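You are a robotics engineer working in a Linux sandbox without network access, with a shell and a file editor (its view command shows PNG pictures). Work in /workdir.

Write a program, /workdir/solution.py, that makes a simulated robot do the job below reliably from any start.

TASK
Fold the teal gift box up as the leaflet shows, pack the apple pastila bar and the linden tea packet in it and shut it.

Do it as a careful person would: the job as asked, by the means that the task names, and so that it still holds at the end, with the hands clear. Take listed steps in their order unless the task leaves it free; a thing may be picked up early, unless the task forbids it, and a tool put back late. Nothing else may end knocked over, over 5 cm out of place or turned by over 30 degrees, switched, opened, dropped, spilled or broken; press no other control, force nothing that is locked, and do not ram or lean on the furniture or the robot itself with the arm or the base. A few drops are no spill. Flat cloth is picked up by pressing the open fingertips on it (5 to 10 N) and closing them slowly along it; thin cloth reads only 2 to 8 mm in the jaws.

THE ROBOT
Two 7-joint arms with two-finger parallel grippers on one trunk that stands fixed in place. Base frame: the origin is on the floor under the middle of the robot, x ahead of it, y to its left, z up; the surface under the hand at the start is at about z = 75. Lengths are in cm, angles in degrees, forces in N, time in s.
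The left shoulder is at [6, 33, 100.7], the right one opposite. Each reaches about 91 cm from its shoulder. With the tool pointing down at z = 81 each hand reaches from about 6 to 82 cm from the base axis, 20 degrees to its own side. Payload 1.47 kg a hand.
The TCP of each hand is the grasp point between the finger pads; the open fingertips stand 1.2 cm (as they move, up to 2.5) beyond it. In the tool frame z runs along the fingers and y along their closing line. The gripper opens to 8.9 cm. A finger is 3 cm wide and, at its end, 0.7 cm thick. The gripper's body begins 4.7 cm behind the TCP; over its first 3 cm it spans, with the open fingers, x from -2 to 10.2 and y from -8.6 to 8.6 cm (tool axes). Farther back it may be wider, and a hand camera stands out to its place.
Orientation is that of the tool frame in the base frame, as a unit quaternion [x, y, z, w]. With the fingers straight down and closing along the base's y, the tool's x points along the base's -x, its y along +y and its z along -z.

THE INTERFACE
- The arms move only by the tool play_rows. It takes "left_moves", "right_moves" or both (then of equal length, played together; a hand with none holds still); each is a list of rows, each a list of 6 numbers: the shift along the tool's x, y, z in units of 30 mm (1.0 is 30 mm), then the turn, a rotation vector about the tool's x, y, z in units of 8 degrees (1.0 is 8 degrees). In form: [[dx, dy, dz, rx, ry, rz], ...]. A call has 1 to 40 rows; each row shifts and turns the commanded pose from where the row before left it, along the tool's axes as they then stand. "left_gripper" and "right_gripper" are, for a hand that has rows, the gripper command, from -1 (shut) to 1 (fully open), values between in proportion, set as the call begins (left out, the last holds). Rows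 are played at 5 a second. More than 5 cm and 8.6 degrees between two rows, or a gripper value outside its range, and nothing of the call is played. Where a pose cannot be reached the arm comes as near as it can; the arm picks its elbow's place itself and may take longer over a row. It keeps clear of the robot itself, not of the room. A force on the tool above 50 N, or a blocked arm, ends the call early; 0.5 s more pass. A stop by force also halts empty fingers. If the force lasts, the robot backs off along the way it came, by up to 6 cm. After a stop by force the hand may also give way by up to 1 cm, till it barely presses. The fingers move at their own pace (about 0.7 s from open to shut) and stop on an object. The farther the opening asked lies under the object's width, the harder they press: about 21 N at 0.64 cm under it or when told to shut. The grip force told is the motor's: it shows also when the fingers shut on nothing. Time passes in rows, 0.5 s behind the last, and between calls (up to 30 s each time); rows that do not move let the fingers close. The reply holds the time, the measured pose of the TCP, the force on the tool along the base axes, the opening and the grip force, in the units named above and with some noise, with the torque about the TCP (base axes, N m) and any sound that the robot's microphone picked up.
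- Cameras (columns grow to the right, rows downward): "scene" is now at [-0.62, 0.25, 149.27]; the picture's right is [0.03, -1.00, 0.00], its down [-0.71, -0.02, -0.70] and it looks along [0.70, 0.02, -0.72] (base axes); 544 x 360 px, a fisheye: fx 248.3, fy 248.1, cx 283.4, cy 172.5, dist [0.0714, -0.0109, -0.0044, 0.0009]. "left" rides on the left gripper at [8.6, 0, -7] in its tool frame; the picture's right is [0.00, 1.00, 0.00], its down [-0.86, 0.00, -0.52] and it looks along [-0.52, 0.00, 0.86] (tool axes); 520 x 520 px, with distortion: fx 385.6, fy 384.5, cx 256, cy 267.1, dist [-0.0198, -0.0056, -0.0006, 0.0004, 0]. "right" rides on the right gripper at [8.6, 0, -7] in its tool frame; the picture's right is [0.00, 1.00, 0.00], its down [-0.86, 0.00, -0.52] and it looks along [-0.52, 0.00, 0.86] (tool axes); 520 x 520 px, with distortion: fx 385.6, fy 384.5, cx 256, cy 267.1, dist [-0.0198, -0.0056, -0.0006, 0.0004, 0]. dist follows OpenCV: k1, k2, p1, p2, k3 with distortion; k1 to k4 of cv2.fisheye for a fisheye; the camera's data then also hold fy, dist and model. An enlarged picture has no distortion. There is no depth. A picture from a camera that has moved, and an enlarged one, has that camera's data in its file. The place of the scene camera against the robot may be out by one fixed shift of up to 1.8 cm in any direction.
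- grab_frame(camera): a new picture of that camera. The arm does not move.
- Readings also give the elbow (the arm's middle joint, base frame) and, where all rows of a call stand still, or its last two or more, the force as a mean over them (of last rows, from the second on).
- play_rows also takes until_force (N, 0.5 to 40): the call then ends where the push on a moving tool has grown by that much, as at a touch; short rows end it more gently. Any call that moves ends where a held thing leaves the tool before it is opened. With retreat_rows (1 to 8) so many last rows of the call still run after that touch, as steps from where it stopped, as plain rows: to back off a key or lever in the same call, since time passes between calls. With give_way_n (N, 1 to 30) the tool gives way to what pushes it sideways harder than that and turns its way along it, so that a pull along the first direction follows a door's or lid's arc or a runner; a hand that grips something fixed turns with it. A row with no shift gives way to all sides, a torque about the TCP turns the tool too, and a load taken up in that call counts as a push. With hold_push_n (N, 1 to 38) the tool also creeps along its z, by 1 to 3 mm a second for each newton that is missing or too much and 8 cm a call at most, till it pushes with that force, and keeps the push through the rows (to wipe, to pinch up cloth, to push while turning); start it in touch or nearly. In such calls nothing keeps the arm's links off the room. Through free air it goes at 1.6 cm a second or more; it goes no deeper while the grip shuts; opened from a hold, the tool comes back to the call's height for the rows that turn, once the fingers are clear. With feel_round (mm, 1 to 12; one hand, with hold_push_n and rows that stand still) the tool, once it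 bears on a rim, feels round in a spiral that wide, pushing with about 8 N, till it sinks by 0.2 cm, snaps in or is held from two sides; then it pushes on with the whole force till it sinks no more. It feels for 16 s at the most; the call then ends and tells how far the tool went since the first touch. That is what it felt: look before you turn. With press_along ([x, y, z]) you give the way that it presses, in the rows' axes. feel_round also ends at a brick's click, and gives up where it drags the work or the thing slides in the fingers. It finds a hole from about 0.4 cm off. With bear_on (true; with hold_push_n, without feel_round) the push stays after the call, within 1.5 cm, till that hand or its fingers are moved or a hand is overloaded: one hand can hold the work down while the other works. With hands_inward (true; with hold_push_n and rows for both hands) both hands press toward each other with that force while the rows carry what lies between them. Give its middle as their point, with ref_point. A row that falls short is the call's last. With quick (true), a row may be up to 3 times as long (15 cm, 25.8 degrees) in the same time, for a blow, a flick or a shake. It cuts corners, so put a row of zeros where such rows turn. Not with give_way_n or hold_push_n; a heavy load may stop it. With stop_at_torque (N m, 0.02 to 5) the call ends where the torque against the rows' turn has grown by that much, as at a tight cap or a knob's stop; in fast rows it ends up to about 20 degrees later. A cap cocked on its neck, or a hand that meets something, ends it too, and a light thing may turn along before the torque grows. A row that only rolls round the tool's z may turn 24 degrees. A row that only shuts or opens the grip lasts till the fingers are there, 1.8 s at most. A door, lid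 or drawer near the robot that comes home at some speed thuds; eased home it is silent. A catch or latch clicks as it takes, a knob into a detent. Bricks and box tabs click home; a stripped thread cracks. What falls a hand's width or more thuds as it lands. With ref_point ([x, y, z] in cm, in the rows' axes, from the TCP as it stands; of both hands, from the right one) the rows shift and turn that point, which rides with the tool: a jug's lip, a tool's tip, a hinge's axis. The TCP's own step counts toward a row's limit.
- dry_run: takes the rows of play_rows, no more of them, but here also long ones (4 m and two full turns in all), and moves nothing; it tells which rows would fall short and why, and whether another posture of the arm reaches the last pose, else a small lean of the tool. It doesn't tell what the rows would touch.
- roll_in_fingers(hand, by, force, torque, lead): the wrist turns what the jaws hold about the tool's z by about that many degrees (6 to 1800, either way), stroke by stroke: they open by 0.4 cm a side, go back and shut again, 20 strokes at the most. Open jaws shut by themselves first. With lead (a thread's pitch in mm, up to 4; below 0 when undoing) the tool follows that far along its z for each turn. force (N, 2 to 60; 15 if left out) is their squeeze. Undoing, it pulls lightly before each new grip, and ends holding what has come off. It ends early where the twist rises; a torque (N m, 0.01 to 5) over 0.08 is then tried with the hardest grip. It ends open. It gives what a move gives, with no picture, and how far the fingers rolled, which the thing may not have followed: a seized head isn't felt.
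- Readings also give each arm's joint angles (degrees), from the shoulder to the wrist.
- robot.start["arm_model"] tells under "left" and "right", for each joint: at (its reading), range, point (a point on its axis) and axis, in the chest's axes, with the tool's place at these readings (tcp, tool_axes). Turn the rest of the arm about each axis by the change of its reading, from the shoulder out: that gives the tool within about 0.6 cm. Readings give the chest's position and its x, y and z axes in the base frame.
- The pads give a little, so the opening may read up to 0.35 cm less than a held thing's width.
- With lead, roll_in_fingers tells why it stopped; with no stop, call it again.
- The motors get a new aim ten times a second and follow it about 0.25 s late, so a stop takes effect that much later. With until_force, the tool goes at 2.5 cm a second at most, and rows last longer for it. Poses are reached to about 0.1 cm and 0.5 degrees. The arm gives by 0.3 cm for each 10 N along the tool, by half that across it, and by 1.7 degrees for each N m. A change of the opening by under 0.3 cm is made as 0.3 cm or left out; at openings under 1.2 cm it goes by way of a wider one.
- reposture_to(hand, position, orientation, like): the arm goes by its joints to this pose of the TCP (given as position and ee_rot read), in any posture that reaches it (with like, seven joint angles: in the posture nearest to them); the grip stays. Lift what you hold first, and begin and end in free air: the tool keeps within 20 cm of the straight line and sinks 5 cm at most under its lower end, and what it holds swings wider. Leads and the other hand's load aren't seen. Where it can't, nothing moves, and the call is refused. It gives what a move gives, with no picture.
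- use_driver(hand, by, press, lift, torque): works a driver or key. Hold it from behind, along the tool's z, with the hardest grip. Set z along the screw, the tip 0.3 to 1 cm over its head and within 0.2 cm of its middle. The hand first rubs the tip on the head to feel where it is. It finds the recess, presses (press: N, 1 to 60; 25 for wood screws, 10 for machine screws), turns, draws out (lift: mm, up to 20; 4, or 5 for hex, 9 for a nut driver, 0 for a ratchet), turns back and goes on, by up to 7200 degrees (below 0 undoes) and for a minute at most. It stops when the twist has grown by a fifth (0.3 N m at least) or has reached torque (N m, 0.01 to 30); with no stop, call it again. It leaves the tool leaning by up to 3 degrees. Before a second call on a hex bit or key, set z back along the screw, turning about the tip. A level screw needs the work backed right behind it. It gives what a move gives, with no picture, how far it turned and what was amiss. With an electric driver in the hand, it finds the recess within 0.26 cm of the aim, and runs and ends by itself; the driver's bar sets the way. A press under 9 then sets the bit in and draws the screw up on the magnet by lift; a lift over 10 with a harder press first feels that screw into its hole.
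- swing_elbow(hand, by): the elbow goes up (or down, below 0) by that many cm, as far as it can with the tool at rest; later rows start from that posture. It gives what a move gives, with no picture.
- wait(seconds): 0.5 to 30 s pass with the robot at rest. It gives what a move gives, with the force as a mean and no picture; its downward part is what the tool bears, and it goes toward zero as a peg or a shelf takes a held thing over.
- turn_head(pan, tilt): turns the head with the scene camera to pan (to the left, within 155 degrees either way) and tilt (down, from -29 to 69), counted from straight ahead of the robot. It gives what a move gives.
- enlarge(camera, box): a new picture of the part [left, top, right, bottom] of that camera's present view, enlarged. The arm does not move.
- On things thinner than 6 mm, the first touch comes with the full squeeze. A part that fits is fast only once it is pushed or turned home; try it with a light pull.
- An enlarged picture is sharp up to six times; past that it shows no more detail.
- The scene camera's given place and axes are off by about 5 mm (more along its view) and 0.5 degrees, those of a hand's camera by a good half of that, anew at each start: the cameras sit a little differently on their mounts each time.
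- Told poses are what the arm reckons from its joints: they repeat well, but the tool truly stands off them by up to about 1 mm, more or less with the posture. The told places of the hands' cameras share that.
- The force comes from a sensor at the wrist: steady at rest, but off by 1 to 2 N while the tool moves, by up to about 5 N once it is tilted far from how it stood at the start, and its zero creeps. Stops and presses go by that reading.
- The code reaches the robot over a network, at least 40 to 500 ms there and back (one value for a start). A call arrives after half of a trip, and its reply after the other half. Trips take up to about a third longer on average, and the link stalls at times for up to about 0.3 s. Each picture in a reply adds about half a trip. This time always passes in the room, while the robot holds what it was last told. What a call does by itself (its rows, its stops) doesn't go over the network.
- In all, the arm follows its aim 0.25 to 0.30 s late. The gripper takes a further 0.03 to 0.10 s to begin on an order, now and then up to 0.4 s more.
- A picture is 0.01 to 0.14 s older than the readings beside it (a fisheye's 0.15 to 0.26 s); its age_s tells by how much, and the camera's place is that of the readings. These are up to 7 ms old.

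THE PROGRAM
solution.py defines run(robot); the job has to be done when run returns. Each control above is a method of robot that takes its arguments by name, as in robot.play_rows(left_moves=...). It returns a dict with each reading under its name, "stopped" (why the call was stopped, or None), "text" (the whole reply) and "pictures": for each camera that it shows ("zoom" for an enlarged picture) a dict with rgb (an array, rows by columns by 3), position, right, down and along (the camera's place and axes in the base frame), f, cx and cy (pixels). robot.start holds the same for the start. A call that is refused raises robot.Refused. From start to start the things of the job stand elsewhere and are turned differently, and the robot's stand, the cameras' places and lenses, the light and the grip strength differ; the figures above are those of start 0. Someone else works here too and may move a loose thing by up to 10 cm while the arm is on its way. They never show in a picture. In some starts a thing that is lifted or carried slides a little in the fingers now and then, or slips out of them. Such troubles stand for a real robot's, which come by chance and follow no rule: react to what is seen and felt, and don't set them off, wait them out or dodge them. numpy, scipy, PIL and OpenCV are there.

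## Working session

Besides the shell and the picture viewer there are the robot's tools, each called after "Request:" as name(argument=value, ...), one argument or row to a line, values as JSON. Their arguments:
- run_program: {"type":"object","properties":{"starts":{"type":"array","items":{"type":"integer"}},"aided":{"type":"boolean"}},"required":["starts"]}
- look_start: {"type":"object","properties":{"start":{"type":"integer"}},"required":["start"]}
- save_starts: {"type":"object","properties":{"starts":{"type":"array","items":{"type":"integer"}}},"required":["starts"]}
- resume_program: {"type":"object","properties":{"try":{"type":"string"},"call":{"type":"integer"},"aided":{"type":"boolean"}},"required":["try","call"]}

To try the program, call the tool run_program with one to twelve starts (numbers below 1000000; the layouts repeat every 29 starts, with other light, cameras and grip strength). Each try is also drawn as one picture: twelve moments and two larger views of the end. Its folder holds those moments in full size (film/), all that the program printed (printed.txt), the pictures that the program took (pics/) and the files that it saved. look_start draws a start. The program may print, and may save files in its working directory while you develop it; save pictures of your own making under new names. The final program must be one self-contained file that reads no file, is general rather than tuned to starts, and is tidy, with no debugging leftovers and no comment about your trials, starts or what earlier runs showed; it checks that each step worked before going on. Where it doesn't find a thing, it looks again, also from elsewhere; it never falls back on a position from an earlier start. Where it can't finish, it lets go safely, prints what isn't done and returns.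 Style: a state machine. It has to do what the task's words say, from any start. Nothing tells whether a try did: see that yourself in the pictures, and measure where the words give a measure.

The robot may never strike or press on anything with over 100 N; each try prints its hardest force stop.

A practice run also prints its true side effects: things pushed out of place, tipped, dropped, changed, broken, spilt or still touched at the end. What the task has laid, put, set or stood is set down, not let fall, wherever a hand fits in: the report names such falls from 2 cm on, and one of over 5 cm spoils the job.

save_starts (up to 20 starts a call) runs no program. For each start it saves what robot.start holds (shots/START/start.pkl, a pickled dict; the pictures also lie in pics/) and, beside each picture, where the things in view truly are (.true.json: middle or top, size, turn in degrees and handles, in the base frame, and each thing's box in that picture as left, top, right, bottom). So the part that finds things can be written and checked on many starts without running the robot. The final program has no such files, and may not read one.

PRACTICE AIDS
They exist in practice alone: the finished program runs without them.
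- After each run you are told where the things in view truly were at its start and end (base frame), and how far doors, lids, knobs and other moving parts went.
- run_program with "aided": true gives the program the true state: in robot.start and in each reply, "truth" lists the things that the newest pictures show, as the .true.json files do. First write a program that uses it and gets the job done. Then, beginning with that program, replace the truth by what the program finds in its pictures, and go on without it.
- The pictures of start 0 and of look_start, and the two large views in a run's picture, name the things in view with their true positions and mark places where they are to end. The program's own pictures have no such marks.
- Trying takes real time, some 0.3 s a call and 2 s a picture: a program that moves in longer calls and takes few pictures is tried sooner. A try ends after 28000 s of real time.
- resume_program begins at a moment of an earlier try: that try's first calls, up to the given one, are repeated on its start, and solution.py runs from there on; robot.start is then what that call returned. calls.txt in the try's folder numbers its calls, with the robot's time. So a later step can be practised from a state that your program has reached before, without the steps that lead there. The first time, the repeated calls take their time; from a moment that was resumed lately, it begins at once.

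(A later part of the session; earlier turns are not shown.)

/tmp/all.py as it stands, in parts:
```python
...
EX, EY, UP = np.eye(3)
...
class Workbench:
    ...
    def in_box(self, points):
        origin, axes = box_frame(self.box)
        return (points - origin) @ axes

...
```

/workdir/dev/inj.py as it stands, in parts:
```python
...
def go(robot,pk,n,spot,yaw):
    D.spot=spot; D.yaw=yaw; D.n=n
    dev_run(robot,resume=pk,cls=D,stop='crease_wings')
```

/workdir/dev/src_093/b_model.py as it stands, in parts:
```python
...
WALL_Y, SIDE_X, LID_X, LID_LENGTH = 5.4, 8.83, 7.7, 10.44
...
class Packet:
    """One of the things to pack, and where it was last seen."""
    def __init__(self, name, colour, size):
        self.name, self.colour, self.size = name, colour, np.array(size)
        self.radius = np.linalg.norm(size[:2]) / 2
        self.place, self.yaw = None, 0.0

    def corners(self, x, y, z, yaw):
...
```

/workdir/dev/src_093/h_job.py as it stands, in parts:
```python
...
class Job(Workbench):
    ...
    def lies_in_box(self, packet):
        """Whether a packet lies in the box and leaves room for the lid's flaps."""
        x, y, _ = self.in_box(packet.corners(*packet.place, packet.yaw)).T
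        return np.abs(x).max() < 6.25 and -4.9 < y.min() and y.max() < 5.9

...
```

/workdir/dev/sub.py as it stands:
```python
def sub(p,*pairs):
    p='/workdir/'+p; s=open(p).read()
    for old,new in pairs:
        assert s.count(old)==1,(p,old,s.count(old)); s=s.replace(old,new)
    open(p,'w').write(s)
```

```bash
cd /workdir; sed -n 1,330p src/h_job.py
```

```text
# ---------------------------------------------------------------- the job

State = namedtuple("State", "doing tries resume unsure")
ANY_ANGLE = range(0, 101, 5)
FRONT_LOOSE = {"front": ANY_ANGLE}
BACK_LOOSE = {"front": range(60, 101, 5), "back": ANY_ANGLE, "lid": range(-45, 6, 5)}
LID_LOOSE = {"lid": range(-45, 96, 5), "tuck": ANY_ANGLE, ("wing", 1): 103, ("wing", -1): 103}
WINGS_LOOSE = {**LID_LOOSE, ("wing", 1): ANY_ANGLE, ("wing", -1): ANY_ANGLE}

# For each state: what it does, how often it is tried, the state to go on from after trouble in it,
# and the folds that such trouble leaves at unknown angles.
STATES = {
    "survey": State("finding the box", 4, "survey", {}),
    "make_room": State("making room round the box", 8, "make_room", {}),
    "raise_front": State("raising the front wall", 5, "raise_front", FRONT_LOOSE),
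    "crease_front": State("creasing the front wall", 4, "raise_front", FRONT_LOOSE),
    "raise_back": State("raising the back wall", 4, "raise_back", BACK_LOOSE),
    "crease_back": State("creasing the back wall", 4, "raise_back", BACK_LOOSE),
    "fold_ears": State("folding the ears in", 5, "fold_ears", {"front": range(60, 101, 5)}),
    "lock_sides": State("rolling the side walls over into their slots", 5, "lock_sides",
                        {(panel, s): ANY_ANGLE for panel in ("outer", "top", "inner") for s in HAND}),
    "pack": State("packing the tea and the bar", 10, "pack", {}),
    "crease_wings": State("creasing the lid's wings", 4, "crease_wings", WINGS_LOOSE),
    "shut_lid": State("shutting the lid", 3, "crease_wings", LID_LOOSE),
    "press_lid": State("pressing the lid home", 4, "press_lid", LID_LOOSE),
}


class Job(Workbench):
    """The state machine. Each state does one step, checks it, and gives the state that follows."""

    def __init__(self, robot):
        super().__init__(robot)
        self.tea = Packet("linden tea packet", "yellow", (8.5, 5.2, 1.8))
        self.bar = Packet("apple pastila bar", "red", (11.0, 4.0, 1.8))
        self.table_edge = None
        self.side = 1  # the lid first swings to the robot's left (1) or right (-1)
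        self.walls_up, self.eared, self.locked, self.packed = False, [], [], []
        self.broken_off, self.failures = None, Counter()

    def run(self, state="survey"):
        while state:
            try:
                state = self.enter(state)
            except self.troubles as trouble:
                state = self.break_off(state, trouble)

    def enter(self, state):
        return getattr(self, state)()

    def break_off(self, state, trouble):
        """Lets go after trouble, and gives up a step that has been tried too often."""
        if state != "recover":
            self.broken_off = state
        step = STATES[self.broken_off]
        print(f"Trouble in {step.doing}: {trouble}.")
        self.let_go()
        self.failures[step.doing] += 1
        if self.failures[step.doing] < step.tries:
            return "survey" if self.broken_off == "survey" else "recover"
        undone = [other.doing for other in STATES.values()]
        print("Not done: " + ", ".join(undone[undone.index(step.doing):]) + ".")
        return None

    def recover(self):
        """Looks at the box afresh, and sees that no packet has come into the way."""
        step = STATES[self.broken_off]
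        self.box["floor"] = 0
        state, share, _ = self.eyes.estimate(self.box, step.unsure)
        if share > 0.55:
            self.eyes.box = state
        else:
            self.eyes.find_box(step.unsure)
        if len(self.locked) < 2:
            self.clear_packets()
        return step.resume

    @property
    def carrier(self):
        """The hand that takes the box by its front wall."""
        return HAND[-self.side]

    @property
    def helper(self):
        return HAND[self.side]

    def way_aside(self):
        """Back from the leaflet, then round till the lid points to the helper's side."""
        x = max(44, self.table_edge + 9.5)
        return (x, self.box["y"], self.box["yaw"]), (x, -8 * self.side, 90 - 90 * self.side)

    def last_stop(self):
        """Between the arms, with the lid toward the robot."""
        return max(50, self.table_edge + 8), 0, 90

    def stands_at(self, stop):
        return apart(self.box, dict(zip(("x", "y", "yaw"), stop))) < 4

    # -------- getting ready

    def survey(self):
        self.arms.travel({hand: parked(hand, self.box) for hand in SIDE}, FULL_WIDTH)
        self.eyes.find_box({})
        self.eyes.calibrate(LEFT if self.box["y"] > 0 else RIGHT)
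        self.table_edge = self.eyes.find_table_edge()
        return "make_room"

    def make_room(self):
        self.clear_packets()
        return "raise_front"

    def clear_packets(self):
        """Moves each packet that the box or a hand would sweep over to a free place."""
        if not self.walls_up:
            self.side = 1 if cos_sin(self.box["yaw"])[0] > 0 else -1
        for packet in (self.tea, self.bar):
            self.eyes.seek_packet(packet)
            plan, top = self.eyes.map_table()
            room = self.clearance(plan, packet)
            if room[tuple(plan.cells(packet.place)[::-1])] < 1:
                self.move_packet(packet, self.free_place(plan, top, room > 3, packet))

    def clearance(self, plan, packet):
        """For each cell of a plan, the gap between a packet there and all that has yet to be swept over."""
        unswept = np.ones(plan.points.shape[:2], np.uint8)
        first = [self.box, *([] if self.walls_up else glide(self.box, *self.way_aside()))]
        second = glide(first[-1], self.last_stop())
        for state in first:
            for outline in outlines(state):
                cv2.fillConvexPoly(unswept, plan.cells(outline), 0)
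        for state in second:
            cv2.circle(unswept, plan.cells(box_frame(state)[0]).tolist(), 23, 0, -1)
        for state, lane in ((first[-1], 41 * EY), (second[-1], 35 * EX), (second[-1], -35 * EX)):
            origin, axes = box_frame(state)
            cv2.line(unswept, plan.cells(origin).tolist(), plan.cells(origin + axes @ lane).tolist(), 0, 7)
        return cv2.distanceTransform(unswept, cv2.DIST_L2, 5) - packet.radius

    def free_place(self, plan, top, aside, packet):
        """The nearest place for a packet that is aside, on bare table and within easy reach."""
        cv2.circle(top, plan.cells(packet.place).tolist(), int(packet.radius) + 3, 1, -1)
        bare = cv2.distanceTransform(top, cv2.DIST_L2, 5) > packet.radius + 2
        shoulder = self.arms.chains[LEFT if packet.place[1] > 0 else RIGHT].points[0]
        free = aside & bare & (np.abs(np.linalg.norm((plan.points - shoulder)[..., :2], axis=2) - 50) < 15)
        if not free.any():
            raise Failed(f"there is no free place for the {packet.name}")
        return min(plan.points[free], key=lambda point: np.linalg.norm(point - packet.place))

    def move_packet(self, packet, goal):
        hand = self.pick(packet)
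        self.arms.play({hand: [shifted(self.arms.aim[hand], goal - packet.place)]}, step=2.5, still=1, carrying=True)
        self.check_packet(hand)
        self.lower(hand, 0)
        self.leave_packet(hand)
        packet.place = goal
        self.park(hand)

    # -------- the front and back walls

    def raise_front(self):
        """One hand holds the floor down; the other lifts the front wall by its edge and grips it."""
        side, hand = self.side, self.carrier
        x, camera = -2.5 * side, side * EX
        self.look()
        if cos_sin(self.box["yaw"])[1] > -0.3:
            spot, facing, leans = (x, 0.5, 1.3), camera, [(0, 45), (-30 * side, 45)]
        else:
            spot, facing, leans = (-6 * side, 1.5, 1.3), EY, [(-30 * side, 14), (-40 * side, 0), (-50 * side, 0)]
        lean = self.reachable(self.helper, leans, lambda lean: posed(spot, leaning(lean, facing)))
        hold = posed(spot, leaning(lean, facing))
        self.travel(self.helper, shifted(hold, 6 * UP), 0)
        self.look()
        self.hold_down(self.helper, hold, 35)
        self.look()

        lean = self.reachable(hand, (0, 15, 30, 40), lambda lean: by_front_edge(x, lean, camera))
        by_edge = partial(by_front_edge, x, lean, camera)
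        for _ in range(3):
            if self.box["front"] < 16:
                self.lift_edge(hand, by_edge)
                self.look({"front": range(0, 46, 3)})
        angle = self.box["front"]
        if angle < 16:
            raise Failed("the front wall's edge does not come up")

        self.travel(hand, by_edge(angle, -2, gap=1), 3.5)
        self.move(hand, by_edge(angle, 1.3, gap=0.8), step=1.5)
        self.move(hand, *[by_edge(a, np.interp(a, (20, 60), (1.3, 0.9))) for a in np.linspace(angle, 88, 10)], step=0.5)
        grip = on_front_wall(x, 90, -side * lean, camera)
        self.move(hand, shifted(grip, 1.4 * EY), step=0.5, still=1)
        self.move(hand, grip, width=0, step=0.3, still=4)
        self.check_grip(hand, THINNEST, 0.8, "front wall")
        self.withdraw(self.helper, 10)
        self.park(self.helper)
        self.arms.shift(hand, 0.04 * self.force(hand)[2] * UP)
        self.look({"front": 90})
        return "crease_front"

    def lift_edge(self, hand, by_edge):
        """Presses a pad against the front wall's edge, drags that up by friction, and lets it go."""
        push, width = 20, 6
        self.travel(hand, by_edge(drop=-4, gap=0.8, width=width), width)
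        self.move(hand, by_edge(drop=-0.2, gap=0.8, width=width), step=2, still=2)
        self.feel(hand, -UP, 4, 0.2, "the table")
        stages = np.linspace(self.box["front"], 46, 4)
        for start, end in zip(stages, stages[1:]):
            self.feel(hand, EY, push, 0.4, "the edge of the front wall")
            arc = [FRONT_HEIGHT * (ray(-EY, a) - ray(-EY, start)) for a in np.linspace(start, end, 11)[1:]]
            self.move(hand, *[shifted(self.aim(hand), step) for step in arc], still=2)
            if -self.force(hand)[1] < 3:
                break
            push *= 0.8
        self.move(hand, shifted(self.aim(hand), -1.5 * EY), by_edge(drop=-4.6, gap=1, width=width), step=1, still=1)

    def crease_front(self):
        """Draws the blank aside and folds its front wall far over, so that it springs back to nearly upright."""
        hand = self.carrier
        self.carry_box(hand, *self.way_aside())
        self.look({"front": 90})
        self.roll(hand, FRONT_HINGE, EX, -64)
        self.arms.wait(10)
        self.roll(hand, FRONT_HINGE, EX, 72)
        self.release(hand, 4, 6)
        self.look({"front": 80, ("front ear", 1): -8, ("front ear", -1): -8})
        if self.box["front"] < 68:
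            raise Failed("the front wall does not stay up")
        return "raise_back"

    def raise_back(self):
        """Tips the blank to get a finger under its far end, and swings that up."""
        hand, holder, camera = self.helper, self.carrier, self.side * EX
        rest, lying = self.box["front"], self.box["back"] < 30

        def scoop(y, z):
            return by_pad((0, y, z), EY, 52, camera, 6)

        def swing(radius, angle):
            return scoop(*(BACK_HINGE + radius * ray(EY, angle))[1:])

        self.take_front_wall(holder, 0, 0, camera, 90)
        if not self.stands_at(self.way_aside()[-1]):
            self.carry_box(holder, *self.way_aside())
            self.look()
        self.travel(hand, scoop(34, 5), 6)
        angle = self.tip_blank(holder, rest - 38) if self.box["back"] < 10 else 90
        if lying:
            self.move(hand, scoop(32, 1), scoop(25, 1), step=1.5)
        self.roll(holder, FRONT_HINGE, EX, angle - rest, still=2)
        self.box.update(floor=0, front=rest)
        self.release(holder, 4, 5)
        hold = posed((0, -1.7, 1.4), leaning((0, -16), -EY))
        self.travel(holder, backed(shifted(hold, EY), 9), 2.5)
        self.reach(holder, "front wall", shifted(hold, EY))
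        self.hold_down(holder, hold, 22)
        if lying:
            self.move(hand, *sweep(swing, (19.3, 0), (19.3, 96), (19.3, 45)), swing(28, 40), step=2)
            self.box["back"] = 40
        self.eyes.doubts = {"back": 2, "lid": 2}
        self.look({"back": range(0, 91, 4), "front": rest, "lid": self.box["lid"]})
        if self.box["back"] < 25:
            raise Failed("the back wall did not come up")
        return "crease_back"

    def tip_blank(self, hand, angle):
        """Turns the front wall outward till its crease has lifted the blank's far end; tells the wall's angle."""
        turned_to = 90
        for _ in range(5):
            self.roll(hand, FRONT_HINGE, EX, turned_to - angle, still=2)
            self.box["floor"] = 6
            self.look({"floor": range(15), "front": angle + 8}, 4)
            if 3.5 < self.box["floor"] < 7.5:
                return angle
            turned_to, angle = angle, angle + self.box["floor"] - 5.5
        raise Failed("the blank does not tip")

    def crease_back(self):
        """Pushes the back wall far over with shut fingers, while the other hand holds the floor."""
        hand, holder, rest = self.helper, self.carrier, self.box["back"] + self.box["lid"] * 0.7
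        push = partial(behind_back_wall, camera=self.side * EX)
        self.arms.grip([hand], 0)
        self.move(hand, push(28, rest - 6, 65), push(20, rest - 6, 65), step=2)
        self.move(hand, *sweep(push, (20, rest - 6, 65), (20, 82, 60), (4.8, 84, 50), (4.8, 155, 45)), step=1.5)
        self.arms.wait(10)
        self.move(hand, *sweep(push, (4.8, 155, 45), (4.8, 70, 48)), step=1.5)
        self.move(hand, push(15, 15, 55), push(22, 22, 45))
        self.park(hand)
        self.withdraw(holder, 12)
        self.box.update(back=78, lid=-25)
        self.look({"back": range(40, 91, 4), "lid": range(-45, 1, 5), "front": self.box["front"],
                   ("back ear", 1): -8, ("back ear", -1): -8})
        if self.box["back"] < 65:
            raise Failed("the back wall does not stay up")
        self.walls_up = True
        return "fold_ears"

    def centre_box(self):
        """Brings the box to its last stop, unless it stands there."""
        if self.stands_at(self.last_stop()):
            return
        hand, front = self.carrier, self.box["front"]
        self.take_front_wall(hand, 0, 0, self.side * EX, height=5.4 if self.packed else 3.9)
        self.carry_box(hand, self.last_stop())
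        self.release(hand, 4, 8)
        self.park(hand)
        loose = {} if self.locked else {"front": front, "back": self.box["back"]}
        self.look({**loose, "lid": self.box["lid"]}, 5)

    # -------- the ears and the side walls

    def hold_by_front(self, side, angle=None):
        """The hand of one side holds the box by that end of its front wall."""
        self.take_front_wall(HAND[side], 4.5 * side, 18 * side, side * EX, angle)

    def fold_ears(self):
        """One hand holds the box; the other pushes the two ears of its own side in."""
        side = -self.side if self.eared else self.side
        hand, holder = HAND[side], HAND[-side]
        ears = {-1: ("front ear", side), 1: ("back ear", side)}
        self.centre_box()
        rest = self.box["front"]
        self.hold_by_front(-side, 88)
        self.arms.shift(holder, -0.6 * UP)
        for end in ears:
            push = [by_ear(side, end, *spot) for spot in
                    ((3.2, -1, 48), (2.2, 1, 48), (0.4, 3, 44), (-1.8, 3.6, 30), (-3, 3.1, 27))]
            self.travel(hand, by_ear(side, end, 9, -3, 48, 8), 0)
            self.move(hand, by_ear(side, end, 8, -3, 48), by_ear(side, end, 3.5, -3, 48), step=2)
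            self.move(hand, *push, step=1)
            self.arms.wait(3)
```

```bash
cd /workdir; sed -n 330,600p src/h_job.py; cat dev/sol_dev.py; cat dev/shim.py; cat dev/inj.py
```

```text
            self.arms.wait(3)
            self.move(hand, by_ear(side, end, -1.8, 3.6, 27), by_ear(side, end, 0.5, 3.2, 40),
                      by_ear(side, end, 4, 3, 48), by_ear(side, end, 7, 3, 48, 6), step=1.5)
        self.arms.shift(hand, 5 * UP)
        self.release(holder, 3, 8)
        view = self.look({"front": rest, "back": self.box["back"], **dict.fromkeys(ears.values(), 89)})
        if any(agreement(view, {**self.box, ears[-1]: angle}, [ears[-1]]) > 0.6 for angle in range(-15, 46, 10)):
            raise Failed("an ear still sticks out")
        self.eared.append(side)
        return "fold_ears" if len(self.eared) < 2 else "lock_sides"

    def lock_sides(self):
        """One hand holds the box; the other folds the double wall of its own side and locks it."""
        side = self.side if self.locked else -self.side
        self.centre_box()
        self.travel(HAND[side], posed((20 * side, 0, 12), leaning((20 * side, 0), -EY)))
        if self.locked:
            self.hold_by_front(-side)
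        else:
            self.take_card(HAND[-side], posed((-8.5 * side, 0.3, 2.9), leaning((0, 0), -EY)), 3, "ears")
            self.look({"front": self.box["front"]})
        self.bend_side(side)
        self.roll_side_in(side)
        self.click_side(side)
        self.locked.append(side)
        self.arms.clicks, self.eyes.doubts = 0, {}
        self.box.update({("outer", side): 89, ("top", side): 93, ("inner", side): 87})
        if len(self.locked) == 2:
            self.park(LEFT, RIGHT)
        self.box.update(front=89, back=89)
        self.look({"lid": self.box["lid"]}, 2)
        return "lock_sides" if len(self.locked) < 2 else "pack"

    def bend_side(self, side):
        """Tips the box to get a finger under a side wall, swings that up and bends its top over."""
        hand, holder, out = HAND[side], HAND[-side], side * EX

        def scoop(point):
            return by_pad(point, out, 52, -EY, SCOOP_WIDTH)

        self.roll(holder, -SIDE_X * out, -side * EY, 8, still=2)
        self.travel(hand, scoop(25 * out + 4 * UP), SCOOP_WIDTH)
        self.move(hand, scoop(25 * out + UP), scoop(19.3 * out + UP), step=1.5)
        self.roll(holder, -SIDE_X * out, -side * EY, -8)
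        self.move(hand, *[scoop(SIDE_X * out + HALF_CARD * UP + 10.5 * ray(out, a)) for a in np.linspace(5, 90, 14)],
                  step=1.5)
        self.move(hand, *[scoop(8.5 * out + 6.95 * UP + 4.2 * ray(out, a)) for a in np.linspace(90, 165, 11)], step=1)
        self.move(hand, *[scoop(x * out + z * UP) for x, z in ((7, 10), (12, 10.5), (21, 10))], step=2)

    def roll_side_in(self, side):
        """Rolls a side wall over its ears with the jaws astride it, squeezes it and drags its tabs down."""
        hand, out = HAND[side], side * EX

        def astride(x, z, lean, width=3.5):
            axes = leaning(lean * out, -EY)
            return posed(x * out + z * UP, axes, pad_tip(axes, out, width))

        self.move(hand, astride(21, 5, 52), width=3.5, still=2)
        self.move(hand, astride(17, 4.6, 52), astride(12, 5.3, 52), step=1.5)
        self.move(hand, astride(10, 5.6, 52), astride(9.2, 5.6, 45), astride(9.1, 5.5, 28), astride(9.1, 5.3, 12),
                  step=0.4, turn=3, still=2)
        if not self.locked:
            self.square_walls(HAND[-side])
        self.move(hand, astride(9.1, 5, 0), astride(9.1, 2.8, 0), astride(9.05, 1, 0), step=0.4, turn=3, still=2)
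        self.release(HAND[-side], 3, 8)
        for width in (2.4, 1.5, 0):
            self.move(hand, astride(9.05, 1, 0, max(width, 1)), width=width, step=0.3, still=4)
        self.check_grip(hand, 0.7, 1.3, "folded side wall")
        self.arms.press(hand, 30)
        self.arms.shift(hand, 0.03 * (self.force(hand)[2] - 10) * UP)
        self.release(hand, 3, 7)

    def square_walls(self, hand):
        """Drags the clamped ears down, which draws the front and back walls upright."""
        for _ in range(8):
            self.arms.shift(hand, -min(0.9, self.where(hand)[2] - 0.7) * UP)
            if self.where(hand)[2] < 1 or self.force(hand)[2] > 38:
                break
        self.arms.shift(hand, 0.05 * (self.force(hand)[2] - 8) * UP)

    def click_side(self, side):
        """Presses on top of a side wall, till both its tabs have clicked into their slots."""
        hand = HAND[side]
        for y in (0, 2.8, -2.8):
            pose = posed((8.3 * side, y, 7), leaning((0, 0), -EY))
            self.move(hand, shifted(pose, UP), width=0, still=3)
            self.move(hand, pose)
            self.arms.press(hand, 36, 12)
            self.withdraw(hand, 4)
            if self.arms.clicks >= 2:
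                return
        raise Failed("the side wall's tabs did not click in")

    # -------- packing

    def pack(self):
        """Lays the tea across the floor, or the bar along the box on top of it."""
        packet = self.bar if self.packed else self.tea
        level = 2 * HALF_CARD + sum(other.size[2] for other in self.packed)
        self.look()
        self.centre_box()
        self.eyes.seek_packet(packet)
        if not self.lies_in_box(packet):
            if np.all(np.abs(self.in_box(packet.place)[:2]) < (SIDE_X, WALL_Y)):
                packet.place = packet.place + level * UP
            self.lay_in_box(self.pick(packet), packet, level)
        self.packed.append(packet)
        return "pack" if len(self.packed) < 2 else "crease_wings"

    def lies_in_box(self, packet):
        """Whether a packet lies in the box and leaves room for the lid's flaps."""
        x, y, _ = self.in_box(packet.corners(*packet.place, packet.yaw)).T
        return np.abs(x).max() < 6.25 and -4.9 < y.min() and y.max() < 5.9

    def lay_in_box(self, hand, packet, level):
        side = SIDE[hand]
        axes = leaning((0, 0), -EY if packet is self.tea else side * EX)
        middle = np.array([0, 0.2, 0])

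        def holding(point):
            return posed(point, axes, fingertip(packet.size[1]))

        if abs(self.where(hand)[0]) > 16:
            self.travel(hand, holding((20 * side, 0, 2.5)), carrying=True)
            self.look()
        self.move(hand, shifted(self.aim(hand), (OVER_WALLS - self.where(hand)[2]) * UP), carrying=True)
        self.travel(hand, holding(middle + OVER_WALLS * UP), still=2, carrying=True)
        self.check_packet(hand)
        self.move(hand, holding(middle + OVER_WALLS * UP - self.slide_in_fingers(hand) * axes[:, 0]), carrying=True)
        if packet is self.bar:
            error = self.eyes.off_middle(packet, self.look(), OVER_WALLS - 0.55) or 0
            self.move(hand, shifted(self.aim(hand), -error * EX), carrying=True)
        if not self.lower(hand, level):
            raise Failed(f"the {packet.name} did not go down into the box")
        still_held = self.holds_packet(hand)
        self.leave_packet(hand)
        packet.place = self.in_base((middle + level * UP, axes))[0]
        seen = self.eyes.find_packet(packet, self.eyes.from_hand(hand), packet.place, 14)
        self.park(hand)
        error = self.eyes.off_middle(packet, self.look(), level)
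        if error is not None:
            packet.place += (error - self.in_box(packet.place)[0]) * box_frame(self.box)[1][:, 0]
        if not (self.lies_in_box(packet) if seen else still_held):
            raise Failed(f"the {packet.name} does not lie well in the box")

    def slide_in_fingers(self, hand):
        """How far the middle of a packet lies from the fingers that hold it, toward the hand's camera."""
        packet, (position, axes) = self.held[hand], self.arms.pose(hand)
        centre = position + axes @ fingertip(packet.size[1]) - 0.55 * UP
        found = match_packet(self.eyes.from_hand(hand), self.box, packet, centre, 10)
        return 0 if found is None else (found[:2] - centre[:2]) @ axes[:2, 0]

    # -------- the lid

    @property
    def lid(self):
        """The lid's angle, counted from level and wide open."""
        return self.box["back"] + self.box["lid"]

    def crease_wings(self):
        """The hands take turns to hold the lid and to crease a wing; the left one then holds the lid up."""
        self.look({"lid": self.box["lid"]})
        self.centre_box()
        grip = on_lid_corner if self.box["tuck"] < 20 else partial(on_tuck_end, fold=self.box["tuck"])
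        self.take_card(LEFT, grip(self.lid), 4, "lid")
        if self.lid > 90:
            self.bend_lid_back(grip)
        lid = self.lid
        self.crease_wing(-1, lid)
        self.release(LEFT, 4, 8)
        self.crease_wing(1, lid)
        self.unpinch(-1, lid)
        self.move(LEFT, *sweep(partial(wing_pinch, 1), (lid, 4.8, 0.45, 0.6), (112, 4.8, 0.45, 0.6)), still=2)
        self.look({"lid": 109 - self.box["back"]}, 2)
        return "shut_lid"

    def bend_lid_back(self, grip):
        """Bends a half-shut lid far back, so that it springs open, as it has to for shutting it with care."""
        hold = posed((-8.4, -3.5, 7.2), leaning((-35, 0), -EY))
        self.travel(RIGHT, backed(hold, 9), 0)
        self.hold_down(RIGHT, hold, 18)
        self.move(LEFT, *sweep(grip, self.lid, 30, 65), step=1.5, still=2)
        self.withdraw(RIGHT, 10)
        self.look({"lid": 65 - self.box["back"]}, 3)

    def crease_wing(self, side, lid):
        """Grips a wing and bends it up, then pushes it over and pinches it flat on the lid."""
        hand, fold = HAND[side], self.box["wing", side]
        grip, pinch = partial(wing_grip, side, lid), partial(wing_pinch, side, lid)
        if fold < 50:
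            self.take_card(hand, grip(fold), 5, "lid's wing")
            self.move(hand, *sweep(grip, fold, 100), still=2)
            self.move(hand, *sweep(grip, 100, 58), still=1)
            self.release(hand, 3, 7)
        self.travel(hand, shifted(pinch(17), 6 * ray(EY, lid)), PINCH_WIDTH)
        self.move(hand, pinch(14, 2.5), step=2)
        self.move(hand, pinch(10, 2.5), pinch(7.5), pinch(4.8), step=0.7, still=1)
        self.move(hand, pinch(4.8, 0.45, 0.6), width=0, step=0.7, still=3)
        self.check_grip(hand, 0.5, 1.2, "folded wing")
        self.box["wing", side] = 172

    def unpinch(self, side, lid):
        self.move(HAND[side], wing_pinch(side, lid, 5.2), width=PINCH_WIDTH, step=0.7, still=2)
        self.move(HAND[side], wing_pinch(side, lid, 20), step=1.5)
        self.box["wing", side] = 103

    def shut_lid(self):
        """Creases the tuck flap, and keeps it folded while the lid comes down."""
        lid = self.lid
        above = shifted(behind_tuck(lid, -35, 4), 5 * UP)
        self.move(RIGHT, wing_pinch(-1, lid, 20, width=0), width=0)
        self.travel(RIGHT, shifted(above, -14 * EX))
        self.move(RIGHT, above, behind_tuck(lid, -35, 4))
        self.move(RIGHT, *[behind_tuck(lid, a, 3.8) for a in np.linspace(-20, 120, 17)], step=1, still=2)
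        self.move(RIGHT, *[behind_tuck(lid, a, 4.2) for a in np.linspace(120, 30, 9)], step=1.5)
        self.move(RIGHT, backed(astride_tuck(lid, 122), 5), step=1.5)
        self.arms.grip([RIGHT], SADDLE_WIDTH)
        self.move(RIGHT, astride_tuck(lid, 110), step=0.6, still=2)

        self.unpinch(1, lid)
        self.travel(LEFT, shifted(backstop(3), 16 * EX + 3 * UP), 0)
        self.move(LEFT, backstop(3))
        self.move(LEFT, backstop(0), step=1)
        self.move(RIGHT, astride_tuck(lid, 122), step=0.6, still=2)
        self.move(RIGHT, *[astride_tuck(a, 122) for a in np.linspace(lid, 157, 13)], step=0.6, turn=4, still=1)
        self.move(RIGHT, *[astride_tuck(157 + 6 * t, 122, 35 * t) for t in np.linspace(0, 1, 6)], step=0.6, turn=6)
        self.move(RIGHT, *[astride_tuck(163 + 17 * t, 122, 35 + 30 * t) for t in np.linspace(0, 1, 6)],
                  step=0.5, turn=6, still=3)
        self.arms.shift(RIGHT, 4 * UP)
        self.move(LEFT, backstop(3), shifted(backstop(3), 16 * EX + 6 * UP))
        self.park(LEFT, RIGHT)
        self.box.update({("wing", 1): 95, ("wing", -1): 95, "tuck": 80, "lid": 85})
        self.look({"lid": range(40, 96, 5)})
        if self.lid < 160:
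            raise Failed("the lid's flaps did not go into the box")
        return "press_lid"

    def press_lid(self):
        if self.lid < 160:
            return "crease_wings"
        self.travel(RIGHT, posed((0, -3.5, 12), leaning((-10, 0), -EX)), 0)
        self.move(RIGHT, shifted(self.aim(RIGHT), -3 * UP), step=1, still=1)
        self.arms.press(RIGHT, 15, 15)
        self.withdraw(RIGHT, 8)
        self.park(RIGHT)
        self.box.update(tuck=90, lid=90)
        self.look({"lid": range(40, 96, 5)})
        if self.lid < 172:
            raise Failed("the lid does not stay shut")
        print("The box is folded, packed and shut.")
        return None


def run(robot):
    Job(robot).run()
import sys; sys.path.insert(0,'/workdir/dev')
from shim import *
def run(robot):
    dev_run(robot)
"""dev wrapper: logs truth, numbers calls, pickles the job at each state"""
import glob,pickle,sys,os,time
SRC=''.join(open(f).read() for f in sorted(glob.glob('/workdir/src/?_*.py')))
exec(compile(SRC,'main.py','exec'))
np.set_printoptions(precision=2,suppress=True,linewidth=220)
NAMES={'front':'front wall','back':'back wall','lid':'lid','tuck':'tuck flap'}
for s_,n_ in((1,'right'),(-1,'left')):
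    for k_,v_ in(('front ear','front ear'),('back ear','back ear'),('outer','outer wall'),('top','wall top'),('inner','inner wall'),('wing','lid wing')): NAMES[k_,s_]=n_+' '+v_
def short(k): return {'floor':'tilt','front':'F','back':'B','lid':'lid','tuck':'T'}[k] if isinstance(k,str) else ('R' if k[1]>0 else 'L')+''.join(w[0] for w in k[0].split())
class Proxy:
    def __init__(s,robot,n=0):
        s.r=robot; s.n=n; s.Refused=robot.Refused; s.truth={}; s.seen=[]; s.pics=[]
        s.start=dict(robot.start)
        if 'arm_model' not in s.start: s.start['arm_model']=pickle.load(open('/workdir/shots/5/start.pkl','rb'))['arm_model']
        s.note(s.start)
    def note(s,r):
        T=r.get('truth') or []
        if r.get('pictures'):
            s.seen=[t['name'].replace('teal gift box ','') for t in T]; s.truth.update(zip(s.seen,T))
        if r.get('stopped') and 'as was asked' not in r['text']: print(f'[{s.n} stop: {r["stopped"][11:70] if "left the tool" not in r["stopped"] else "left tool"}]',end=' ')
        for l in r['text'].split('\n'):
            if 'out of reach' in l: print(f'[{s.n} {l[:16]}{l[56:150]}]',end=' ')
        if r.get('heard'): print(f'[{s.n} heard {r["heard"]}]',end=' ')
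    def __getattr__(s,k):
        def f(**a):
            s.n+=1; r=getattr(s.r,k)(**a); s.note(r); s.last=r; return r
        return f
    def state(s):
        if 'teal gift box' not in s.seen: return None
        b=s.truth['teal gift box']; c=np.array(b['centre'][:2]); yaw=b['yaw']; A=[(0,0)]; P=[c]
        for n,l in {'front wall':(0,-5.4),'back wall':(0,5.4),'right outer wall':(8.83,0),'left outer wall':(-8.83,0)}.items():
            if n in s.seen: A.append(l); P.append(s.truth[n]['pivot'][:2])
        if len(A)>2:
            A=np.array(A,float); P=np.array(P); a=A-A.mean(0); p=P-P.mean(0)
            y2=np.degrees(np.arctan2((a[:,0]*p[:,1]-a[:,1]*p[:,0]).sum(),(a*p).sum())); yaw+=np.clip(wrap(y2-yaw),-.5,.5)
            c=P.mean(0)-spin(UP,yaw)[:2,:2]@A.mean(0)
        return {'x':c[0],'y':c[1],'yaw':yaw,'tilt':b['tilt'],**{k:s.truth[n]['now'] for k,n in NAMES.items() if n in s.seen}}
class Stop(Exception): pass
_estimate=Eyes.estimate
def estimate(s,guess,folds,slack=8):
    px=s.arms.robot; st,ag,v=r=_estimate(s,guess,folds,slack)
    if not isinstance(px,Proxy): return r
    T=px.state(); Dev.looks.append((px.n,dict(px.last['pictures']['zoom']),dict(guess),(folds,slack),dict(st),T))
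    if T:
        e=spin(UP,T['yaw'])[:2,:2].T@[st['x']-T['x'],st['y']-T['y']]; ey=wrap(st['yaw']-T['yaw'])
        out=[f"{short(k)}{st[k]:.0f}/{T[k]:.0f}" for k in NAMES if k in T and (abs(st[k]-T[k])>(3.5 if k in folds else 14))]
        if T['tilt']>1 or st['floor']: out.append(f"tilt{st['floor']:.1f}/{T['tilt']}")
        if np.abs(e).max()>.28 or abs(ey)>.9: out.append(f"e{e[0]:.2f},{e[1]:.2f},{ey:.1f}")
        if apart(st,guess)>1: out.append(f"moved{apart(st,guess):.1f}")
        if out or ag<.6: print(f"<{px.n} a{ag:.2f}",*out,end='> ')
    else: print(f"<{px.n} a{ag:.2f}",*[f"{short(k)}{st[k]:.0f}" for k in folds],end='> ')
    return r
Eyes.estimate=estimate
class Dev(Job):
    stop=None; looks=[]; extra=[]; cheat=False
    def enter(s,state):
        px=s.arms.robot; s.arms.robot=None; s.arms.reading={k:v for k,v in s.arms.reading.items() if k not in('pictures','truth')}
        pickle.dump((state,px.n,s.__dict__),open(f'job_{px.n:03d}_{state}.pkl','wb')); s.arms.robot=px
        print(f'\n#{px.n} {state} F{s.box["front"]:.0f} B{s.box["back"]:.0f} L{s.box["lid"]:.0f}:',end=' ',flush=True)
        if state==s.stop: raise Stop
        return super().enter(state)
    def look(s,folds=None,slack=8):
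        v=super().look(folds,slack)
        for k,a in (folds or {}).items():
            if k[0]=='back ear' and a==89: s.eyes.from_hand(HAND[k[1]]); Dev.extra.append((s.arms.robot.n,'ear',k,s.arms.robot.last['pictures'][HAND[k[1]]],s.arms.pose(HAND[k[1]]),dict(s.box)))
        return v
    def true_packet(s,p):
        px=s.arms.robot
        for n in px.seen:
            if p.name==n: return px.truth[n]
    def slide_in_fingers(s,hand):
        d=super().slide_in_fingers(hand); p=s.held[hand]; t=s.true_packet(p); pos,ax=s.arms.pose(hand)
        Dev.extra.append((s.arms.robot.n,'hand',p.name,s.arms.robot.last['pictures'][hand],(pos,ax),dict(s.box),t))
        print(f'slide {d:.2f}',*([((np.array(t['centre'])-pos)@ax).round(2),t.get('tilt')] if t else []),end=' '); return d
    def lies_in_box(s,p):
        r=super().lies_in_box(p); t=s.true_packet(p)
        print(f'{p.colour} at',s.in_box(p.place).round(1),*(['true',s.in_box(np.array(t['centre'])).round(1),t.get('tilt')] if t else []),r,end=' '); return r
    def check_grip(s,hand,least,most,thing):
        if thing[:6]=='folded': print(f"w{s.arms.width(hand)}",end=' ')
        super().check_grip(hand,least,most,thing)
    def peek(s,tag='',hands=()):
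        rims=np.concatenate(outlines(s.box)); s.eyes.zoom((rims.min(0)+rims.max(0))/2,25); T=s.arms.robot.state()
        if T:
            e=spin(UP,T['yaw'])[:2,:2].T@[T['x']-s.box['x'],T['y']-s.box['y']]
            print(f"({tag} d{e[0]:.1f},{e[1]:.1f},{wrap(T['yaw']-s.box['yaw']):.0f}",*[f"{short(k)}{T[k]:.0f}" for k in [*NAMES] if k in T and abs(T[k])>1.5 and (len(s.locked)<2 or k in('lid','tuck',('wing',1),('wing',-1)))],f"t{T['tilt']}"*(T['tilt']>0),*[f"{h[0]}{s.force(h).round(0)}" for h in hands],end=') ')
def dev_run(robot,resume=None,stop=None,cls=Dev,cheat=False):
    open('main.py','w').write(SRC); t0=time.time(); cls.stop=stop; cls.cheat=cheat
    px=Proxy(robot); job=cls(px); state='survey'
    if resume:
        class U(pickle.Unpickler):
            def find_class(s,m,n): return globals()[n] if n in('Arms','Eyes','Chain','View','Packet') else super().find_class(m,n)
        state,px.n,job.__dict__=U(open(glob.glob('/workdir/runs/'+resume)[0],'rb')).load(); job.arms.robot=px
    try: job.run(state)
    except Stop: pass
    finally: pickle.dump(Dev.looks,open('looks.pkl','wb')); pickle.dump(Dev.extra,open('extra.pkl','wb')); print(f'real {time.time()-t0:.0f}s')
    return job
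def dev_job(robot,resume,n,cls=Dev):
    px=Proxy(robot); job=cls(px)
    class U(pickle.Unpickler):
        def find_class(s,m,n): return globals()[n] if n in('Arms','Eyes','Chain','View','Packet') else super().find_class(m,n)
    _,_,job.__dict__=U(open(glob.glob('/workdir/runs/'+resume)[0],'rb')).load(); job.arms.robot=px; px.n=n
    job.arms.call('wait',seconds=.5); job.arms.aim={h:job.arms.pose(h) for h in SIDE}
    job.peek('start'); T=px.state(); job.box.update({k:v for k,v in T.items() if k!='tilt'}); return job
import sys,os; sys.path.insert(0,'/workdir/dev')
from shim import *
class D(Dev):
    done=False; spot=(0,0,10); yaw=0
    def lay_in_box(s,hand,packet,level):
        if not D.done:
            D.done=True
            axes=spin(UP,D.yaw)@leaning((0,0),-EY if packet is s.tea else SIDE[hand]*EX)
            s.move(hand, shifted(s.aim(hand),(10-s.where(hand)[2])*UP))
            s.travel(hand,posed(D.spot,axes,fingertip(packet.size[1])),still=2)
            s.arms.grip([hand],packet.size[1]+1); s.arms.wait(1); s.arms.grip([hand],packet.size[1]-.35)
            s.eyes.from_hand(hand); t=s.true_packet(packet)
            if t: print('DROPPED',s.in_box(np.array(t['centre'])).round(1),t.get('yaw'),t.get('tilt'))
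            raise Failed('injected slip')
        super().lay_in_box(hand,packet,level)
    def enter(s,state):
        if state=='pack' and D.done and len(s.packed)>D.n: raise Stop
        return super().enter(state)
def go(robot,pk,n,spot,yaw):
    D.spot=spot; D.yaw=yaw; D.n=n
    dev_run(robot,resume=pk,cls=D,stop='crease_wings')
```

```bash
cd /workdir; grep -h -o "Trouble in [^.]*\." runs/07[6-9]*/printed.txt runs/08[0-4]*/printed.txt | sort | uniq -c | sort -rn; grep -h -o "slide [-0-9.]* \[[^]]*\] [0-9.]*" runs/082*/printed.txt runs/084*/printed.txt | awk '{print $2}' | tr '\n' ' '; echo; ls runs | tail -30; ls runs/084_start7 | head -40
```

```text
      4 Trouble in creasing the lid's wings: the left hand fell short of its aim.
      3 Trouble in pressing the lid home: the lid does not stay shut.
      3 Trouble in packing the tea and the bar: the right hand does not hold the linden tea packet.
      2 Trouble in packing the tea and the bar: the left hand does not hold the apple pastila bar.
      2 Trouble in creasing the lid's wings: the left hand, 5.
      2 Trouble in creasing the lid's wings: the left hand, 4.
      2 Trouble in creasing the back wall: the move was stopped: stopped in row 35 (right hand): the force on the tool passed its limit at 50 N (the readings are from after the stop); the commanded pose is now the measured one.
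      1 Trouble in raising the front wall: the move was stopped: stopped in row 2 (right hand): the force on the tool passed its limit at 50 N (the readings are from after the stop); the commanded pose is now the measured one.
      1 Trouble in raising the front wall: the edge of the front wall was not felt.
      1 Trouble in packing the tea and the bar: a finger met something beside the linden tea packet.
      1 Trouble in packing the tea and the bar: a finger met something beside the apple pastila bar.
      1 Trouble in making room round the box: the load slipped out of the fingers.
      1 Trouble in creasing the lid's wings: the left hand, 0.
      1 Trouble in creasing the lid's wings: the left hand does not hold the folded wing.
      1 Trouble in creasing the back wall: the move was stopped: stopped in row 39 (right hand): the force on the tool passed its limit at 50 N (the readings are from after the stop); the commanded pose is now the measured one.
0.00 0.40 0.00 -0.10 0.26 0.06 0.02 -0.15 0.18 0.12 0.17 -0.19 0.16 -0.31 -0.07 0.23 0.28 0.03 0.16 0.10 -0.11 0.02 -0.12 0.04 -0.04 0.44 0.18 -0.25 0.00 0.09 0.27 0.25 0.09 0.29 0.02 0.08 0.09 0.07 0.17 -0.03 0.15 0.36 0.01 -0.21 
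082_start19
082_start6
082_start7
082_start8
082_start9
083_start8
084_start0
084_start1
084_start11
084_start15
084_start17
084_start2
084_start3
084_start4
084_start5
084_start7
085_start5
086_start3
087_start11
088_start11
089_start11
090_start11
091_start11
092_start11
093_start11
094_start7
095_start7
096_start7
097_start7
098_start7
calls.txt
extra.pkl
film
film.png
job_000_survey.pkl
job_015_make_room.pkl
job_042_raise_front.pkl
job_073_crease_front.pkl
job_081_raise_back.pkl
job_101_crease_back.pkl
job_111_fold_ears.pkl
job_143_fold_ears.pkl
job_165_lock_sides.pkl
job_203_lock_sides.pkl
job_236_pack.pkl
job_256_pack.pkl
job_278_crease_wings.pkl
job_313_shut_lid.pkl
job_335_press_lid.pkl
looks.pkl
main.py
pics
printed.txt
solution.py
```

```bash
cd /workdir; grep -l "slipped out" runs/*/printed.txt; for f in $(grep -l "slipped out" runs/0[78]*/printed.txt); do echo $f; grep -n -B2 -A3 "slipped out" $f | cut -c1-400; d=$(dirname $f); sed -n 14,45p $d/calls.txt | cut -c1-200; done
```

```text
runs/082_start18/printed.txt
runs/082_start18/printed.txt
1-
2-#0 survey F0 B0 L0: <6 a0.98 e-0.35,0.08,0.4> 
3:#15 make_room F0 B0 L0: [24 stop: left tool] Trouble in making room round the box: the load slipped out of the fingers.
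4-
5-#28 recover F0 B0 L0: 
6-#55 make_room F0 B0 L0: 
14 24.6 s enlarge
15 25.1 s grab_frame
16 25.2 s enlarge
17 25.4 s enlarge
18 25.6 s grab_frame
19 28.7 s play_rows
20 28.8 s grab_frame
21 30.3 s play_rows
22 34.2 s play_rows
23 36.1 s play_rows
24 37.6 s play_rows
25 40.0 s play_rows
26 41.6 s play_rows
27 43.2 s play_rows
28 45.8 s play_rows
29 45.9 s enlarge
30 46.1 s enlarge
31 46.3 s grab_frame
32 49.4 s play_rows
33 49.5 s grab_frame
34 50.9 s play_rows
35 54.7 s play_rows
36 56.6 s play_rows
37 57.8 s play_rows
38 59.0 s play_rows
39 61.3 s play_rows
40 62.9 s play_rows
41 65.0 s play_rows
42 67.8 s play_rows
43 67.8 s enlarge
44 68.1 s grab_frame
45 71.2 s play_rows
```

```bash
cd /workdir; cat > /tmp/e.py <<'EOF'
import sys; sys.path.insert(0,'/workdir/dev')
from sub import sub
sub('src/h_job.py',
('''        """Lays the tea across the floor, or the bar along the box on top of it."""
''','''        """Lays the tea across the floor, or the bar along the box on top of it.

        A packet that has fallen into the box is laid afresh; if that fails, it may stay where it lies well.
        """
'''),
('''        if not self.lies_in_box(packet):
            if np.all(np.abs(self.in_box(packet.place)[:2]) < (SIDE_X, WALL_Y)):
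                packet.place = packet.place + level * UP
''','''        if not (packet.fell_in and self.lies_in_box(packet)):
            if np.all(np.abs(self.in_box(packet.place)[:2]) < (SIDE_X, WALL_Y)):
                packet.place, packet.fell_in = packet.place + level * UP, True
'''))
sub('src/b_model.py',
('''        self.place, self.yaw = None, 0.0
''','''        self.place, self.yaw, self.fell_in = None, 0.0, False
'''))
EOF
python3 /tmp/e.py; cat src/?_*.py > /tmp/all.py; python3 dev/lint.py 2>&1 | tail -5; cat > solution.py <<'EOF'
import sys; sys.path.insert(0,'/workdir/dev')
import inj
inj.Packet.fell_in=False
def run(robot):
    inj.go(robot,'084_start7/job_236*',0,(0.3,0.2,10),5)
EOF
cat runs/094_start7/solution.py; cat runs/094_start7/printed.txt | cut -c1-600
```

```text
undefined set() set()
unused {'_'}
long [] 1690
import sys; sys.path.insert(0,'/workdir/dev')
from inj import *
def run(robot):
    go(robot,'084_start7/job_236*',0,(-6,0,10),15)

#236 pack F89 B89 L-28: yellow at [-35.  -12.4   0. ] true [-35.1 -12.4   0.9] 0 False DROPPED [-1.6  0.7  1.2] -168.0 180
Trouble in packing the tea and the bar: injected slip.
[255 right hand out on: row 1] 
#255 recover F89 B89 L-28: 
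#256 pack F89 B89 L-28: yellow at [-1.6  0.8  0. ] true [-1.6  0.7  1.2] 180 True real 113s
```

```bash
cd /workdir; cat > solution.py <<'EOF'
import sys; sys.path.insert(0,'/workdir/dev')
import inj
inj.Packet.fell_in=False
def run(robot):
    inj.go(robot,'084_start7/job_236*',0,(-6,0,10),15)
EOF
```

```text
(no output)
```

Request:
resume_program(
  try="runs/084_start7",
  call=236,
  aided=true,
)

```text
start 7: the program ran to its end; ended at 621 s after 55 calls; force stops 0; side effects: gift tea was dropped, not set down; linden tea packet was let fall 6 cm into its place; picture: runs/099_start7/film.png
truly, at the start (base frame, cm): teal gift box middle [56.1, -5.5, 75.1], turned -53.0 degrees; apple pastila bar middle [56.4, 34.9, 75.9], turned -159.0 degrees; teal gift box inside top [56.4, -5.3, 75.3], turned -53.0 degrees; linden tea packet middle [59.4, -29.3, 75.9], turned -152.0 degrees; teal gift box front wall middle [49.3, -10.7, 75.1], turned to 0.0 degrees (shut 90.0, open 0.0); teal gift box left inner wall middle [44.7, 9.5, 75.1], turned to 0.0 degrees (shut 90.0, open 0.0); teal gift box right front ear middle [56.0, -19.3, 75.1], turned to -0.0 degrees (shut 90.0, open 0.0); teal gift box left wall top middle [46.7, 6.8, 75.1], turned to 0.0 degrees (shut 90.0, open 0.0); teal gift box left outer wall middle [48.8, 4.0, 75.1], turned to -0.0 degrees (shut 90.0, open 0.0); teal gift box left front ear middle [42.8, -2.0, 75.1], turned to -0.0 degrees (shut 90.0, open 0.0); teal gift box left back ear middle [56.2, 8.2, 75.1], turned to 0.0 degrees (shut 90.0, open 0.0); teal gift box right outer wall middle [63.4, -15.1, 75.1], turned to -0.0 degrees (shut 90.0, open 0.0); teal gift box left lid wing middle [63.6, 12.7, 75.1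], turned to 0.0 degrees (shut 90.0, open 0.0); teal gift box right wall top middle [65.5, -17.9, 75.1], turned to 0.0 degrees (shut 90.0, open 0.0); teal gift box right inner wall middle [67.6, -20.6, 75.1], turned to 0.0 degrees (shut 90.0, open 0.0); teal gift box back wall middle [62.9, -0.4, 75.1], turned to -0.0 degrees (shut 90.0, open 0.0)
truly, at the end (base frame, cm): teal gift box middle [49.4, 0.0, 75.1], turned 90.0 degrees; apple pastila bar middle [61.3, 31.1, 75.9], turned -159.0 degrees; linden tea packet middle [49.4, 0.0, 76.2], turned -180.0 degrees; scrap tray middle [53.5, 69.5, 76.4], turned -90.0 degrees; teal gift box right lid wing middle [41.2, 10.0, 86.0], turned to 0.5 degrees (shut 90.0, open 0.0); teal gift box left lid wing middle [41.3, -10.1, 86.0], turned to 0.0 degrees (shut 90.0, open 0.0)
truly, parts that move: teal gift box front wall turns from 90 (shut) to 0 (open) degrees: 0 at the start, 0 to 89.4 on the way, 89.4 at the end; teal gift box left inner wall turns from 90 (shut) to 0 (open) degrees: 0 at the start, 0 to 89.5 on the way, 89.5 at the end; teal gift box right front ear turns from 90 (shut) to 0 (open) degrees: -0 at the start, -0 to 89.5 on the way, 89.5 at the end; teal gift box left wall top turns from 90 (shut) to 0 (open) degrees: 0 at the start, 0 to 89.9 on the way, 89.9 at the end; teal gift box left outer wall turns from 90 (shut) to 0 (open) degrees: -0 at the start, -0 to 89.6 on the way, 89.6 at the end; teal gift box left front ear turns from 90 (shut) to 0 (open) degrees: -0 at the start, -0 to 89.5 on the way, 89.5 at the end; teal gift box left back ear turns from 90 (shut) to 0 (open) degrees: 0 at the start, 0 to 0 on the way, 0 at the end; teal gift box right outer wall turns from 90 (shut) to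 0 (open) degrees: -0 at the start, -0 to 89.6 on the way, 89.6 at the end

#236 pack F89 B89 L-28: DROPPED [-1.1  0.8  1.2] -171.0 180
Trouble in packing the tea and the bar: injected slip.
[255 right hand out on: row 1] 
#255 recover F89 B89 L-28: 
#256 pack F89 B89 L-28: slide 0.00 [-0.05 -0.04  1.81] 180 yellow at [-0.1  0.2  0.3] true [-0.   0.2  1.2] 180 True real 181s
```

```bash
cd /workdir; cp dev/sol_dev.py solution.py; rm -rf dev/src_100; cp -r src dev/src_100
```

```text
(no output)
```

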